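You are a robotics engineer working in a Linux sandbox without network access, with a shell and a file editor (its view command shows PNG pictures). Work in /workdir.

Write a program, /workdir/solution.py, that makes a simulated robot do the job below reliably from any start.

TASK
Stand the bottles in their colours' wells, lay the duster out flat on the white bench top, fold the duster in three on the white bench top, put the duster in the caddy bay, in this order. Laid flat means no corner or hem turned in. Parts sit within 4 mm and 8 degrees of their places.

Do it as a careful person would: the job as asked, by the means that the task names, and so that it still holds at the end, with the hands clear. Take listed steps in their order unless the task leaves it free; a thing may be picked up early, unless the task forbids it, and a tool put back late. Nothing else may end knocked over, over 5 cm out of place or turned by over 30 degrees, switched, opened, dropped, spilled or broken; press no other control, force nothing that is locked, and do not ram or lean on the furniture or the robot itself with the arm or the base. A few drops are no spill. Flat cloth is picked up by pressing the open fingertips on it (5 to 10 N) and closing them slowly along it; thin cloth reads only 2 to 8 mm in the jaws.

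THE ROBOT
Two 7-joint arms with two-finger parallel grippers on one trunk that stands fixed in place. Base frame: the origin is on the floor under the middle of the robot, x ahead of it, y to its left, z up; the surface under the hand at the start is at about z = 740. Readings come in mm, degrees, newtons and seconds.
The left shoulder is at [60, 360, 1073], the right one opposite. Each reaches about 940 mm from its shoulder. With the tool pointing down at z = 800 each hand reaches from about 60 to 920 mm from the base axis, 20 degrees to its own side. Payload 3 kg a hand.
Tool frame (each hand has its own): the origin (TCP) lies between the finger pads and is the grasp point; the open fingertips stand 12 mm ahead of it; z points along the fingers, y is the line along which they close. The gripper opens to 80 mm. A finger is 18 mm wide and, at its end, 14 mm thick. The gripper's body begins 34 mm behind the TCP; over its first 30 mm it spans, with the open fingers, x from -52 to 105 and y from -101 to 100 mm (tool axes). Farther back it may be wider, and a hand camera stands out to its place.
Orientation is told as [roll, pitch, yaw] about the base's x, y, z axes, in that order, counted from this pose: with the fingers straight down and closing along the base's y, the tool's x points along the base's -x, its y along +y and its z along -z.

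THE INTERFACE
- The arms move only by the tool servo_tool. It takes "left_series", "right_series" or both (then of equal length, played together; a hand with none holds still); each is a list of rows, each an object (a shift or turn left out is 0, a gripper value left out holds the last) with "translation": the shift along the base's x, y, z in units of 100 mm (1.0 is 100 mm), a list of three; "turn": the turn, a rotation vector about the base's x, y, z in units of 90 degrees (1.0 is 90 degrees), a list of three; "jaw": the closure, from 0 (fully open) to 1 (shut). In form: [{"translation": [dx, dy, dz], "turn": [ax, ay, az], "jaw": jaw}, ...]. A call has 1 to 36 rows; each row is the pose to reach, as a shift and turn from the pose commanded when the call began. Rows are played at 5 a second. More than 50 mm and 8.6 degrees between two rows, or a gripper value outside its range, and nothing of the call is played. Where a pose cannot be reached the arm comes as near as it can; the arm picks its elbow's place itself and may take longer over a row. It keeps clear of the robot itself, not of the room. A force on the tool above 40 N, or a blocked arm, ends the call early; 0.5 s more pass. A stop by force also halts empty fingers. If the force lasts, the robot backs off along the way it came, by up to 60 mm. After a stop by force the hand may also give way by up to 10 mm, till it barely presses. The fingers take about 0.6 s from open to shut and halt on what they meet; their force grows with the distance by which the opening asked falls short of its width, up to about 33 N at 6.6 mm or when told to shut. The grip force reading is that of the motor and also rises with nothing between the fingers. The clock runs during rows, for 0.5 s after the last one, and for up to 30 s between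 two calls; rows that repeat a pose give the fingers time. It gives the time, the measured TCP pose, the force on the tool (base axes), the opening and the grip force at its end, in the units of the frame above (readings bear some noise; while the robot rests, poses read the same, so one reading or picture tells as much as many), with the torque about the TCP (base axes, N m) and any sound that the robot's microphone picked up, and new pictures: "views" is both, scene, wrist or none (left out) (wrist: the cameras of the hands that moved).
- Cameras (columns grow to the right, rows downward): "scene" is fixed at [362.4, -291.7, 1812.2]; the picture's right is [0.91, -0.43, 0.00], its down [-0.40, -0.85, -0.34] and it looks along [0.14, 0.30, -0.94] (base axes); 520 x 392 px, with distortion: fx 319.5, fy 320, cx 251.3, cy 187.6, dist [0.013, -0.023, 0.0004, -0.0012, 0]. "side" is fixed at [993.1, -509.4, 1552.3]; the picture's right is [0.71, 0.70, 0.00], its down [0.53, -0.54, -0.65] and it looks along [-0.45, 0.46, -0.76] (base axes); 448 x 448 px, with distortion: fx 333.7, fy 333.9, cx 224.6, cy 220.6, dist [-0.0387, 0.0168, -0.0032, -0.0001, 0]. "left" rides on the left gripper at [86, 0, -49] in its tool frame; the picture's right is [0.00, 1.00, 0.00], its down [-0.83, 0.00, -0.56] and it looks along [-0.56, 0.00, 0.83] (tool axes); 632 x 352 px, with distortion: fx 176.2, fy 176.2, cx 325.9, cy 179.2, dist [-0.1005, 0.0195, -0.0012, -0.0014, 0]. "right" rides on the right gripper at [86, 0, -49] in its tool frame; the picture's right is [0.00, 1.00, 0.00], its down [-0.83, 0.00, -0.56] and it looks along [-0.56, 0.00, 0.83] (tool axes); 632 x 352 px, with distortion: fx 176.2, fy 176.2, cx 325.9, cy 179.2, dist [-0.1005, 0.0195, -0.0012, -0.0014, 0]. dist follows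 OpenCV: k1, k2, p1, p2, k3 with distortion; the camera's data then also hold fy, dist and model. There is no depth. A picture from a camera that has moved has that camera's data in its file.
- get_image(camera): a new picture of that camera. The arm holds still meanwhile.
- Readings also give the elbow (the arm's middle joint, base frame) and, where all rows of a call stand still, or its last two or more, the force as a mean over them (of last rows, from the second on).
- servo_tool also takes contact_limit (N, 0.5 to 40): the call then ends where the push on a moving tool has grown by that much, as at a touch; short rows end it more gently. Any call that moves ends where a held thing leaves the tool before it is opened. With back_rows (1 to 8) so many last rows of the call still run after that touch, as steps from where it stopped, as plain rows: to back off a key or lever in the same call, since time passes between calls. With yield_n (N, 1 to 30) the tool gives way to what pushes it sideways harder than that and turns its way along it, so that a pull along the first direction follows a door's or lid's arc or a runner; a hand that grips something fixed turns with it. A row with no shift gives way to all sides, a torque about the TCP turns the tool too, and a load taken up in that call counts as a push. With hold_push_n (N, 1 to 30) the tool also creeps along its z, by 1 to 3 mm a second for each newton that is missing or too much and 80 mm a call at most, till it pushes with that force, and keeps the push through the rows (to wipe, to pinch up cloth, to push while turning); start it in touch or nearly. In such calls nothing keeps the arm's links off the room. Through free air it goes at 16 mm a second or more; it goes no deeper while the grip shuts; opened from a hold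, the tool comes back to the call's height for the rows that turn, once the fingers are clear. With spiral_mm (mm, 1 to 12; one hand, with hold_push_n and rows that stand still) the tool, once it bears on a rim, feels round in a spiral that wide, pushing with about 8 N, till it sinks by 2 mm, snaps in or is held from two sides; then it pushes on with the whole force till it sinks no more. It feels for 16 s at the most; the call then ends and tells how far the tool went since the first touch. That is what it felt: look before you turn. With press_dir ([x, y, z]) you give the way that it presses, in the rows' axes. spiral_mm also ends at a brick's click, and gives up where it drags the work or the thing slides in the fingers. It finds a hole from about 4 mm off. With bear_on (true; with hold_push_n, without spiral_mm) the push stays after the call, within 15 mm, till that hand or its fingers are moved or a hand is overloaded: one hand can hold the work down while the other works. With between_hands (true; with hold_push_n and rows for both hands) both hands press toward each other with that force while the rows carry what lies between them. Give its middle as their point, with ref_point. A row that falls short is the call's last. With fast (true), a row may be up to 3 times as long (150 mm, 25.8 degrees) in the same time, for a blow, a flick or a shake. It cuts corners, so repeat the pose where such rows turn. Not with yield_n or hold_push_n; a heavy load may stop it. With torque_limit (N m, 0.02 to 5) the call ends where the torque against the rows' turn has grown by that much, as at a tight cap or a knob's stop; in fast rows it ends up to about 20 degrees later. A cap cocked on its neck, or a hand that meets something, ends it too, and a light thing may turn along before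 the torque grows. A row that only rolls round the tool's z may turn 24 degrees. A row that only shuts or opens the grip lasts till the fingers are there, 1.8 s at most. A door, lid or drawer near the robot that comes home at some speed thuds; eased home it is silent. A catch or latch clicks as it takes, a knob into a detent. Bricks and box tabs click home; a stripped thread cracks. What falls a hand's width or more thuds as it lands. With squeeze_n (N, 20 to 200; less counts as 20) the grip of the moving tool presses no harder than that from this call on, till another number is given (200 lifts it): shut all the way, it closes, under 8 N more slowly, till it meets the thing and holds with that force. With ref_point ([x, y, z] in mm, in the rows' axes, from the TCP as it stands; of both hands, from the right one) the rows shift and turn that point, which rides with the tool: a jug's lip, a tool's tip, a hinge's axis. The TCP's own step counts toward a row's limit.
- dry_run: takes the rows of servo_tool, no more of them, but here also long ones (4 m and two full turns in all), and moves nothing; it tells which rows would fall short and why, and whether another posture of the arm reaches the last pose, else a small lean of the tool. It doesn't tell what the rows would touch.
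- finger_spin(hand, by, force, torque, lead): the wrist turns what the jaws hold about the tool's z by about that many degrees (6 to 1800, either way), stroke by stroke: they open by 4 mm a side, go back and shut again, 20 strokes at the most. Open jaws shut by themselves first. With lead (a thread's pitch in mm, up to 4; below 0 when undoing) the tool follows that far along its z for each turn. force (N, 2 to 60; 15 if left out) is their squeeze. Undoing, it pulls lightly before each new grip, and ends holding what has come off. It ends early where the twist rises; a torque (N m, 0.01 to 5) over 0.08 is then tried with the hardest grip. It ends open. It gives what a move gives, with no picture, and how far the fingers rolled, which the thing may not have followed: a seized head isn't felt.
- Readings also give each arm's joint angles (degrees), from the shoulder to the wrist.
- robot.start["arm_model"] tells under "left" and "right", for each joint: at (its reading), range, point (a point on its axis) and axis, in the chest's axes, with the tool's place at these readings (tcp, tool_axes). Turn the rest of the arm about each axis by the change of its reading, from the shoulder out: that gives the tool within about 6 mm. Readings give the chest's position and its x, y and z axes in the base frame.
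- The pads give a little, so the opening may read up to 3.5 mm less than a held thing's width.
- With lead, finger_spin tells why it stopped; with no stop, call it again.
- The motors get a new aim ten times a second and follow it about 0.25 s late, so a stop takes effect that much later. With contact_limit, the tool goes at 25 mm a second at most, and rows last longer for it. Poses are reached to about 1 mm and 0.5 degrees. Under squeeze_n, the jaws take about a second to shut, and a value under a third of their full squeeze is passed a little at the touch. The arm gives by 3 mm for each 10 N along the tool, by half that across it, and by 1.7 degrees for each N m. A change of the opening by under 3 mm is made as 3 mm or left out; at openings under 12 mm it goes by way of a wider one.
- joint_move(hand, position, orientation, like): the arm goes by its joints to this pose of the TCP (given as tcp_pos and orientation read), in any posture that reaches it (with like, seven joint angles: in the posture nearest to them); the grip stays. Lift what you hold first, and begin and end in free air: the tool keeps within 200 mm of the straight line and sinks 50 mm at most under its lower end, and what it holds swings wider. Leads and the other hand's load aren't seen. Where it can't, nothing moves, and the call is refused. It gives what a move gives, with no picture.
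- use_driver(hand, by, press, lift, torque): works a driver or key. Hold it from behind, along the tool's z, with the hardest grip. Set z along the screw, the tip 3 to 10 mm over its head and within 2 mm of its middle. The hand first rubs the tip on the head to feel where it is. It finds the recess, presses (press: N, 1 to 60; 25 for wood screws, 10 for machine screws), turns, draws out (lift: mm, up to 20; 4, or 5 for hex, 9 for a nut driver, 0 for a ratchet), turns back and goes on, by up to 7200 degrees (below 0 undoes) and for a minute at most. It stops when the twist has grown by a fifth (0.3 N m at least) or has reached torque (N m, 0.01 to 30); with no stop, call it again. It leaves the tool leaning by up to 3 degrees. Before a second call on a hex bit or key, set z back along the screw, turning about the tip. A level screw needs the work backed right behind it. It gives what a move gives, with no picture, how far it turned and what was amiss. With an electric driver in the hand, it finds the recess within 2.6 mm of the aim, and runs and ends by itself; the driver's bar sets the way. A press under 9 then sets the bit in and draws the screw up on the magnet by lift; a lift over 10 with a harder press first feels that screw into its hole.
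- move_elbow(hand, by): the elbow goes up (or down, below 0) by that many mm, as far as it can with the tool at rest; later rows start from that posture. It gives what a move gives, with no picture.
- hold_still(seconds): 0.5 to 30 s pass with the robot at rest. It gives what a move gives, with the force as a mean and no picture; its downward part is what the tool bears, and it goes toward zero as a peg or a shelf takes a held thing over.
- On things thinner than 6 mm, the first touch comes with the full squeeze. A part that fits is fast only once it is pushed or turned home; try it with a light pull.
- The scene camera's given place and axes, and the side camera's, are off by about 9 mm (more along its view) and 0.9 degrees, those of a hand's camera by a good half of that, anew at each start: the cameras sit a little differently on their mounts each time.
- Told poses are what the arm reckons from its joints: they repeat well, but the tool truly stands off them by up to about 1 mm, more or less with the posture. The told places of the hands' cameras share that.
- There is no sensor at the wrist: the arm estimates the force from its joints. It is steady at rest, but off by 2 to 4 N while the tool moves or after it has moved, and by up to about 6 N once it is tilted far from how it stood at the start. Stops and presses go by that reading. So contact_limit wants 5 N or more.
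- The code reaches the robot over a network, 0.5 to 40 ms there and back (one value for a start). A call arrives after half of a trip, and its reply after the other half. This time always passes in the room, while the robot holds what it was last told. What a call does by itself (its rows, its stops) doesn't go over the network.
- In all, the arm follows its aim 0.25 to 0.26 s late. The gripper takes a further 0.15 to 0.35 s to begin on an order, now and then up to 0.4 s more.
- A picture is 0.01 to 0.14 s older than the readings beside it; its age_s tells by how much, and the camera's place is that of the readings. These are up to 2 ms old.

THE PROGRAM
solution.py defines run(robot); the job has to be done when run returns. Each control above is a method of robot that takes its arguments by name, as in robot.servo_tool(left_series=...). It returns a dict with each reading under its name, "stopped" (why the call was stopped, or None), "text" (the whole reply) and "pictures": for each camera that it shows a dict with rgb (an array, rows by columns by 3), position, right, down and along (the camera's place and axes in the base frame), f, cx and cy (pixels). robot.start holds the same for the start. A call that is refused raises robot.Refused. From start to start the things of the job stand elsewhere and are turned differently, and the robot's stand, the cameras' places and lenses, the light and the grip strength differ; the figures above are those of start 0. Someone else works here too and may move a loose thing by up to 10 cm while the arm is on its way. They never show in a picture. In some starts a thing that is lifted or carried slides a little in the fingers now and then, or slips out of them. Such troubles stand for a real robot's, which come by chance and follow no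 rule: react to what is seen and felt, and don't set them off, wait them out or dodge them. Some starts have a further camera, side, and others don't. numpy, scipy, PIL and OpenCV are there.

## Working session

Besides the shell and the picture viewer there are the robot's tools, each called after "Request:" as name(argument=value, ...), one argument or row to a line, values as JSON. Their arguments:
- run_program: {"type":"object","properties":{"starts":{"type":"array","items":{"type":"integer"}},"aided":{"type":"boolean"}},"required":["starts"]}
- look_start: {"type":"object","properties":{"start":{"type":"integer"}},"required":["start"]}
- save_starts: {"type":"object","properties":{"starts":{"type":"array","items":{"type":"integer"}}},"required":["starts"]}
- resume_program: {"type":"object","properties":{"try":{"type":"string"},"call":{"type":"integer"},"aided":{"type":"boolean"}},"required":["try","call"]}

Start 0 reads:
time: 0.0
left_tcp_pos: [624.1, 277.6, 1036.7]
left_orientation: [0.0, 0.1, 0.1]
left_contact_force: [0.0, 0.0, 0.0]
left_wrist_torque: [0.0, 0.0, 0.0]
left_gripper_width: 80.0
left_finger_force: 0.1
left_joint angles: [4.8, 5.7, 3.6, 116.5, -0.4, 57.9, 8.7]
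left_elbow: [172.8, 345.1, 1379.1]
right_tcp_pos: [579.9, -190.6, 1007.8]
right_orientation: [0.0, -0.1, 0.1]
right_contact_force: [0.0, 0.0, 0.0]
right_wrist_torque: [0.0, 0.0, 0.0]
right_gripper_width: 80.0
right_finger_force: 0.1
right_joint angles: [13.0, 3.9, 5.1, 123.6, -0.5, 52.5, 18.3]
right_elbow: [159.0, -330.0, 1383.2]
chest position: [-0.1, -0.2, 1073.0]
chest axes: [[1.0, 0.0, 0.0], [0.0, 1.0, 0.0], [0.0, 0.0, 1.0]]
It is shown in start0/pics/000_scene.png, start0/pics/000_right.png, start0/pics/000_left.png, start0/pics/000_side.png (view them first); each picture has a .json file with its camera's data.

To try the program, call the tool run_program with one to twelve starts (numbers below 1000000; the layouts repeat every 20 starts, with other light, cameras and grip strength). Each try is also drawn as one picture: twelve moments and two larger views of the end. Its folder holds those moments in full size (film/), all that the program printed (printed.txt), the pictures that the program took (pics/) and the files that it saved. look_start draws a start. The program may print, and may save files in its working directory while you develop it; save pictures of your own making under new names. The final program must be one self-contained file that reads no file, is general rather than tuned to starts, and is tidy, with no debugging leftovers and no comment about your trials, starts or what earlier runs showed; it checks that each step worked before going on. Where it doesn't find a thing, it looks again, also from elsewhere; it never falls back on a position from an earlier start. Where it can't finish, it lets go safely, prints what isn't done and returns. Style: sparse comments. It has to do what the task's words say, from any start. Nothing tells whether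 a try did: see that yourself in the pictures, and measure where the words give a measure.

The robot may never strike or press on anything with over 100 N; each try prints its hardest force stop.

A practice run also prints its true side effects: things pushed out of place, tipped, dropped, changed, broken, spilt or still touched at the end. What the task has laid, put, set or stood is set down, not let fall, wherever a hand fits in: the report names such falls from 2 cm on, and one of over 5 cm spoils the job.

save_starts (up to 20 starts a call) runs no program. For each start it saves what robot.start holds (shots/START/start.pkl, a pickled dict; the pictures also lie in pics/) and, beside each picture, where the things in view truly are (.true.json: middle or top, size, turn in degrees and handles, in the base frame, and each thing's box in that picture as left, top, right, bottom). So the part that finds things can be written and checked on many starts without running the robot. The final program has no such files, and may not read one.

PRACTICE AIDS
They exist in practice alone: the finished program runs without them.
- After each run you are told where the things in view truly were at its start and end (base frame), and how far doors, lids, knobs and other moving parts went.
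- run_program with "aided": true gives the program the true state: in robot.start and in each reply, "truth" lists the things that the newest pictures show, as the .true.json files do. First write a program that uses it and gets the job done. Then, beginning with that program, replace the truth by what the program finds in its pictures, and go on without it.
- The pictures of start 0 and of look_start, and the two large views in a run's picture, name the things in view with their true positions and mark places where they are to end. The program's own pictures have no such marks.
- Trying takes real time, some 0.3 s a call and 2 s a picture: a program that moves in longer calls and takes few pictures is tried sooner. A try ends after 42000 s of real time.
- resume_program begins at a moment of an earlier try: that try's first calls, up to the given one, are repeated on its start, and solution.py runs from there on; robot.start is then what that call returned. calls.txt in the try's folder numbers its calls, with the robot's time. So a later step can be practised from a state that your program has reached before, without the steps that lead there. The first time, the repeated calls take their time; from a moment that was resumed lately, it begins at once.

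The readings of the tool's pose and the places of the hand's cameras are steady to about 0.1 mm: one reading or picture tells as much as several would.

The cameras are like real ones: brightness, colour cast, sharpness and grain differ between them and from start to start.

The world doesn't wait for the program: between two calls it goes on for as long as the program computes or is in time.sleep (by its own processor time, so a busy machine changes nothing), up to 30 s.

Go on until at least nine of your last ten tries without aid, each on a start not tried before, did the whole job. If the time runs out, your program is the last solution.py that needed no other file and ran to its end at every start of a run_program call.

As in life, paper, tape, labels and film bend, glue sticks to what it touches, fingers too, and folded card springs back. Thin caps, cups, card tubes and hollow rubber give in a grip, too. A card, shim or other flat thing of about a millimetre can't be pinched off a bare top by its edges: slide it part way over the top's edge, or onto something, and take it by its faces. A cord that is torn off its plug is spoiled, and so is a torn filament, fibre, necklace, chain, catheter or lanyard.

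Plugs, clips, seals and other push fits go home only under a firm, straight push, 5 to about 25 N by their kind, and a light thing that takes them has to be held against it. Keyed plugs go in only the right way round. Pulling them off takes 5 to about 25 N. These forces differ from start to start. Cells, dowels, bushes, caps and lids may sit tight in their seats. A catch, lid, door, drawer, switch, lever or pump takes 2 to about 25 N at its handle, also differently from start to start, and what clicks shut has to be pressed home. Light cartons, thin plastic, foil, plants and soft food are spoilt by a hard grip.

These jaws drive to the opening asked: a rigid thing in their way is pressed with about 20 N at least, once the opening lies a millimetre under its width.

```bash
cd /workdir; ls -laR . | head -50; cat start0/pics/*.json; nproc; free -g; python3 -c "import cv2, scipy, numpy; print(cv2.__version__, scipy.__version__, numpy.__version__)"
```

```text
.:
total 16
drwxr-xr-x  4 agent agent 4096 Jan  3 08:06 .
drwxr-xr-x 22 root  root  4096 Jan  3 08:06 ..
drwxr-xr-x  2 agent agent 4096 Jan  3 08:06 pics
drwxr-xr-x  3 agent agent 4096 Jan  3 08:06 start0

./pics:
total 8
drwxr-xr-x 2 agent agent 4096 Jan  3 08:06 .
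drwxr-xr-x 4 agent agent 4096 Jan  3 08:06 ..

./start0:
total 12
drwxr-xr-x 3 agent agent 4096 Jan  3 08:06 .
drwxr-xr-x 4 agent agent 4096 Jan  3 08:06 ..
drwxr-xr-x 2 agent agent 4096 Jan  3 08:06 pics

./start0/pics:
total 1140
drwxr-xr-x 2 agent agent   4096 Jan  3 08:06 .
drwxr-xr-x 3 agent agent   4096 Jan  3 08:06 ..
-rw-r--r-- 1 agent agent    272 Jan  1  1970 000_left.json
-rw-r--r-- 1 agent agent 285582 Jan  1  1970 000_left.png
-rw-r--r-- 1 agent agent    274 Jan  1  1970 000_right.json
-rw-r--r-- 1 agent agent 247470 Jan  1  1970 000_right.png
-rw-r--r-- 1 agent agent    273 Jan  1  1970 000_scene.json
-rw-r--r-- 1 agent agent 330065 Jan  1  1970 000_scene.png
-rw-r--r-- 1 agent agent    275 Jan  1  1970 000_side.json
-rw-r--r-- 1 agent agent 274118 Jan  1  1970 000_side.png
{"position": [538.3, 277.8, 1086.7], "right": [-0.0017, 1.0, 0.0009], "down": [0.8276, 0.001, 0.5613], "along": [0.5613, 0.0018, -0.8276], "f": 176.2, "cx": 325.9, "cy": 179.2, "fy": 176.2, "dist": [-0.1005, 0.0195, -0.0012, -0.0014, 0], "model": "radial", "age_s": 0.097}{"position": [493.8, -191.2, 1057.2], "right": [-0.0027, 1.0, 0.0014], "down": [0.8264, 0.0015, 0.5632], "along": [0.5632, 0.0027, -0.8264], "f": 176.2, "cx": 325.9, "cy": 179.2, "fy": 176.2, "dist": [-0.1005, 0.0195, -0.0012, -0.0014, 0], "model": "radial", "age_s": 0.096}{"position": [362.4, -291.7, 1812.2], "right": [0.905, -0.4254, 0.0], "down": [-0.4005, -0.8522, -0.3367], "along": [0.1432, 0.3047, -0.9416], "f": 319.5, "cx": 251.3, "cy": 187.6, "fy": 320.0, "dist": [0.013, -0.023, 0.0004, -0.0012, 0], "model": "radial", "age_s": 0.071}{"position": [993.1, -509.4, 1552.3], "right": [0.7143, 0.6998, 0.0], "down": [0.5325, -0.5435, -0.6489], "along": [-0.4541, 0.4635, -0.7609], "f": 333.7, "cx": 224.6, "cy": 220.6, "fy":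 333.9, "dist": [-0.0387, 0.0168, -0.0032, -0.0001, 0], "model": "radial", "age_s": 0.08}2
               total        used        free      shared  buff/cache   available
Mem:               3           0           3           0           0           3
Swap:              0           0           0
4.12.0 1.16.1 2.3.5
```

View /workdir/start0/pics/000_scene.png

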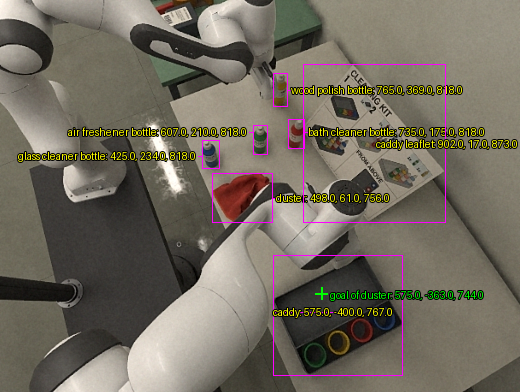

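View /workdir/start0/pics/000_right.png

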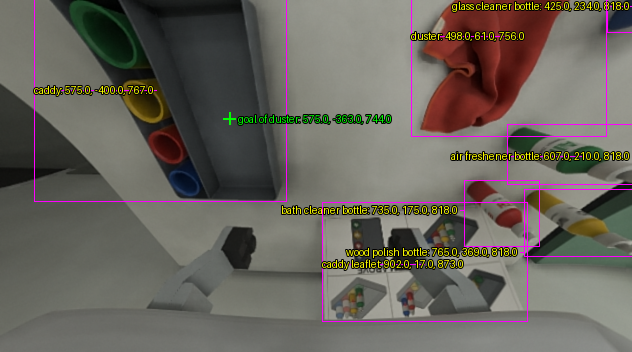

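View /workdir/start0/pics/000_left.png

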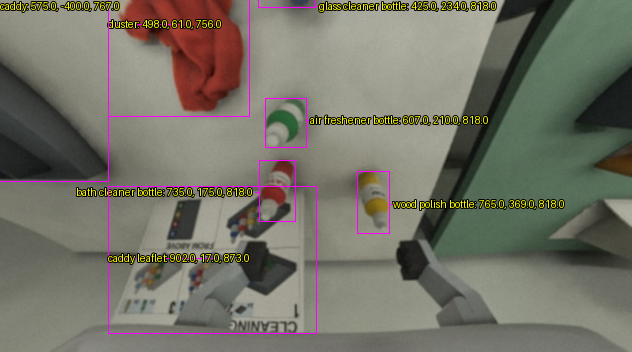

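View /workdir/start0/pics/000_side.png

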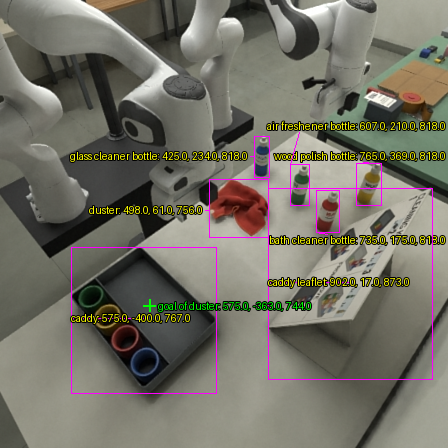

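Request:
save_starts(
  starts=[0,1,2,3,4,5,6,7,8,9,10,11,12,13,14,15,16,17,18,19],
)

```text
shots/0: start.pkl, pics/000_scene.true.json, pics/000_right.true.json, pics/000_left.true.json, pics/000_side.true.json
shots/1: start.pkl, pics/000_scene.true.json, pics/000_right.true.json, pics/000_left.true.json, pics/000_side.true.json
shots/2: start.pkl, pics/000_scene.true.json, pics/000_right.true.json, pics/000_left.true.json, pics/000_side.true.json
shots/3: start.pkl, pics/000_scene.true.json, pics/000_right.true.json, pics/000_left.true.json, pics/000_side.true.json
shots/4: start.pkl, pics/000_scene.true.json, pics/000_right.true.json, pics/000_left.true.json, pics/000_side.true.json
shots/5: start.pkl, pics/000_scene.true.json, pics/000_right.true.json, pics/000_left.true.json, pics/000_side.true.json
shots/6: start.pkl, pics/000_scene.true.json, pics/000_right.true.json, pics/000_left.true.json, pics/000_side.true.json
shots/7: start.pkl, pics/000_scene.true.json, pics/000_right.true.json, pics/000_left.true.json, pics/000_side.true.json
shots/8: start.pkl, pics/000_scene.true.json, pics/000_right.true.json, pics/000_left.true.json, pics/000_side.true.json
shots/9: start.pkl, pics/000_scene.true.json, pics/000_right.true.json, pics/000_left.true.json, pics/000_side.true.json
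shots/10: start.pkl, pics/000_scene.true.json, pics/000_right.true.json, pics/000_left.true.json, pics/000_side.true.json
shots/11: start.pkl, pics/000_scene.true.json, pics/000_right.true.json, pics/000_left.true.json, pics/000_side.true.json
shots/12: start.pkl, pics/000_scene.true.json, pics/000_right.true.json, pics/000_left.true.json, pics/000_side.true.json
shots/13: start.pkl, pics/000_scene.true.json, pics/000_right.true.json, pics/000_left.true.json, pics/000_side.true.json
shots/14: start.pkl, pics/000_scene.true.json, pics/000_right.true.json, pics/000_left.true.json, pics/000_side.true.json
shots/15: start.pkl, pics/000_scene.true.json, pics/000_right.true.json, pics/000_left.true.json, pics/000_side.true.json
shots/16: start.pkl, pics/000_scene.true.json, pics/000_right.true.json, pics/000_left.true.json, pics/000_side.true.json
shots/17: start.pkl, pics/000_scene.true.json, pics/000_right.true.json, pics/000_left.true.json, pics/000_side.true.json
shots/18: start.pkl, pics/000_scene.true.json, pics/000_right.true.json, pics/000_left.true.json, pics/000_side.true.json
shots/19: start.pkl, pics/000_scene.true.json, pics/000_right.true.json, pics/000_left.true.json, pics/000_side.true.json
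```

```bash
cd /workdir; ls shots/0 shots/0/pics; cat shots/0/pics/000_scene.true.json; echo; python3 -c "
import pickle
d=pickle.load(open('shots/0/start.pkl','rb'))
for k,v in d.items():
    if k=='pictures':
        for c,p in v.items(): print(c,{a:(b if a!='rgb' else b.shape) for a,b in p.items()})
    else: print(k,v)
"
```

```text
shots/0:
pics
start.pkl

shots/0/pics:
000_left.json
000_left.png
000_left.true.json
000_right.json
000_right.png
000_right.true.json
000_scene.json
000_scene.png
000_scene.true.json
000_side.json
000_side.png
000_side.true.json
{"time_s": 0.0, "things": [{"name": "glass cleaner bottle", "centre": [425.0, 234.0, 818.0], "size": [47.0, 47.0, 156.0], "yaw": 104.0, "tilt": 0, "foot_top_z": [740.0, 896.0], "box": [202, 140, 219, 168]}, {"name": "bath cleaner bottle", "centre": [735.0, 175.0, 818.0], "size": [47.0, 47.0, 156.0], "yaw": -12.0, "tilt": 0, "foot_top_z": [740.0, 896.0], "box": [288, 119, 304, 148]}, {"name": "wood polish bottle", "centre": [765.0, 369.0, 818.0], "size": [47.0, 47.0, 156.0], "yaw": 138.0, "tilt": 0, "foot_top_z": [740.0, 896.0], "box": [273, 73, 287, 106]}, {"name": "air freshener bottle", "centre": [607.0, 210.0, 818.0], "size": [47.0, 47.0, 156.0], "yaw": 55.0, "tilt": 0, "foot_top_z": [740.0, 896.0], "box": [253, 125, 267, 154]}, {"name": "duster", "centre": [498.0, 61.0, 756.0], "corners": [[598.0, -12.0, 742.0], [557.0, 117.0, 744.0], [383.0, 126.0, 749.0], [421.0, -22.0, 744.0]], "top_z": 790.0, "own_corners": [[530.0, 73.0, 742.0], [598.0, -12.0, 742.0], [473.0, -46.0, 751.0], [394.0, 107.0, 746.0]], "lies_open": 0.44, "box": [212, 173, 272, 222]}, {"name": "white bench top", "top": [745.0, -100.0, 740.0], "size": [1280.0, 730.0], "yaw": -90.0}, {"name": "caddy bay", "top": [575.0, -363.0, 744.0], "size":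 [140.0, 310.0], "yaw": -90.0}, {"name": "caddy", "centre": [575.0, -400.0, 767.0], "size": [225.0, 320.0, 54.0], "yaw": -90.0, "tilt": 0, "foot_top_z": [740.0, 794.0], "box": [273, 255, 402, 375]}, {"name": "caddy leaflet", "centre": [902.0, 17.0, 873.0], "size": [420.0, 193.0, 265.0], "yaw": -85.0, "tilt": 0, "foot_top_z": [740.0, 1005.0], "box": [303, 64, 445, 222]}]}
stopped None
text time: 0.0
left_tcp_pos: [624.1, 277.6, 1036.7]
left_orientation: [0.0, 0.1, 0.1]
left_contact_force: [0.0, 0.0, 0.0]
left_wrist_torque: [0.0, 0.0, 0.0]
left_gripper_width: 80.0
left_finger_force: 0.1
left_joint angles: [4.8, 5.7, 3.6, 116.5, -0.4, 57.9, 8.7]
left_elbow: [172.8, 345.1, 1379.1]
right_tcp_pos: [579.9, -190.6, 1007.8]
right_orientation: [0.0, -0.1, 0.1]
right_contact_force: [0.0, 0.0, 0.0]
right_wrist_torque: [0.0, 0.0, 0.0]
right_gripper_width: 80.0
right_finger_force: 0.1
right_joint angles: [13.0, 3.9, 5.1, 123.6, -0.5, 52.5, 18.3]
right_elbow: [159.0, -330.0, 1383.2]
chest position: [-0.1, -0.2, 1073.0]
chest axes: [[1.0, 0.0, 0.0], [0.0, 1.0, 0.0], [0.0, 0.0, 1.0]]
time 0.0
left_tcp_pos [624.1, 277.6, 1036.7]
left_orientation [0.0, 0.1, 0.1]
left_contact_force [0.0, 0.0, 0.0]
left_wrist_torque [0.0, 0.0, 0.0]
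left_gripper_width 80.0
left_finger_force 0.1
left_joint angles [4.8, 5.7, 3.6, 116.5, -0.4, 57.9, 8.7]
left_elbow [172.8, 345.1, 1379.1]
right_tcp_pos [579.9, -190.6, 1007.8]
right_orientation [0.0, -0.1, 0.1]
right_contact_force [0.0, 0.0, 0.0]
right_wrist_torque [0.0, 0.0, 0.0]
right_gripper_width 80.0
right_finger_force 0.1
right_joint angles [13.0, 3.9, 5.1, 123.6, -0.5, 52.5, 18.3]
right_elbow [159.0, -330.0, 1383.2]
chest position [-0.1, -0.2, 1073.0]
chest axes [[1.0, 0.0, 0.0], [0.0, 1.0, 0.0], [0.0, 0.0, 1.0]]
scene {'position': array([ 362.4, -291.7, 1812.2]), 'right': array([ 0.905 , -0.4254,  0.    ]), 'down': array([-0.4005, -0.8522, -0.3367]), 'along': array([ 0.1432,  0.3047, -0.9416]), 'f': 319.5, 'cx': 251.3, 'cy': 187.6, 'fy': 320.0, 'dist': array([ 0.013 , -0.023 ,  0.0004, -0.0012,  0.    ]), 'model': 'radial', 'age_s': 0.071, 'rgb': (392, 520, 3)}
right {'position': array([ 493.8, -191.2, 1057.2]), 'right': array([-0.0027,  1.    ,  0.0014]), 'down': array([0.8264, 0.0015, 0.5632]), 'along': array([ 0.5632,  0.0027, -0.8264]), 'f': 176.2, 'cx': 325.9, 'cy': 179.2, 'fy': 176.2, 'dist': array([-0.1005,  0.0195, -0.0012, -0.0014,  0.    ]), 'model': 'radial', 'age_s': 0.096, 'rgb': (352, 632, 3)}
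left {'position': array([ 538.3,  277.8, 1086.7]), 'right': array([-1.7e-03,  1.0e+00,  9.0e-04]), 'down': array([0.8276, 0.001 , 0.5613]), 'along': array([ 0.5613,  0.0018, -0.8276]), 'f': 176.2, 'cx': 325.9, 'cy': 179.2, 'fy': 176.2, 'dist': array([-0.1005,  0.0195, -0.0012, -0.0014,  0.    ]), 'model': 'radial', 'age_s': 0.097, 'rgb': (352, 632, 3)}
side {'position': array([ 993.1, -509.4, 1552.3]), 'right': array([0.7143, 0.6998, 0.    ]), 'down': array([ 0.5325, -0.5435, -0.6489]), 'along': array([-0.4541,  0.4635, -0.7609]), 'f': 333.7, 'cx': 224.6, 'cy': 220.6, 'fy': 333.9, 'dist': array([-0.0387,  0.0168, -0.0032, -0.0001,  0.    ]), 'model': 'radial', 'age_s': 0.08, 'rgb': (448, 448, 3)}
arm_model {'left': {'at': [4.79, 5.73, 3.62, 116.51, -0.4, 57.85, 8.66], 'range': [[-164.0, 164.0], [-99.0, 99.0], [-164.0, 164.0], [6.0, 174.0], [-164.0, 164.0], [-33.0, 179.0], [-209.0, 119.0]], 'point': [[60.0, 360.0, 0.0], [60.0, 360.0, 0.0], [91.5, 357.4, 314.4], [172.7, 345.3, 306.2], [537.4, 290.7, 171.1], [537.4, 290.7, 171.1], [624.2, 277.5, 64.0]], 'axis': [[0.0, 0.0, -1.0], [0.0835, 0.9965, 0.0], [-0.0996, 0.0083, -0.995], [0.1459, 0.9893, -0.0063], [-0.8363, 0.1268, 0.5334], [0.1496, 0.9887, -0.0004], [0.0016, 0.0002, 1.0]], 'slides': [False, False, False, False, False, False, False], 'tcp': [624.1, 277.5, -36.0], 'tool_axes': [[-1.0, -0.001, 0.0016], [-0.001, 1.0, -0.0002], [-0.0016, -0.0002, -1.0]]}, 'right': {'at': [12.98, 3.9, 5.11, 123.55, -0.45, 52.51, 18.25], 'range': [[-164.0, 164.0], [-99.0, 99.0], [-164.0, 164.0], [6.0, 174.0], [-164.0, 164.0], [-33.0, 179.0], [-209.0, 119.0]], 'point': [[60.0, -360.0, 0.0], [60.0, -360.0, 0.0], [80.9, -355.2, 315.3], [159.2, -329.6, 309.7], [496.4, -218.5, 141.7], [496.4, -218.5, 141.7], [580.0, -190.8, 34.8]], 'axis': [[0.0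, 0.0, 1.0], [-0.2246, 0.9745, 0.0], [0.0663, 0.0153, 0.9977], [-0.3102, 0.9507, 0.0061], [0.7537, 0.2498, -0.6079], [-0.3148, 0.9492, -0.0002], [0.001, 0.0001, -1.0]], 'slides': [False, False, False, False, False, False, False], 'tcp': [580.1, -190.8, -65.2], 'tool_axes': [[-1.0, -0.0016, -0.001], [-0.0016, 1.0, 0.0001], [0.001, 0.0001, -1.0]]}}
```

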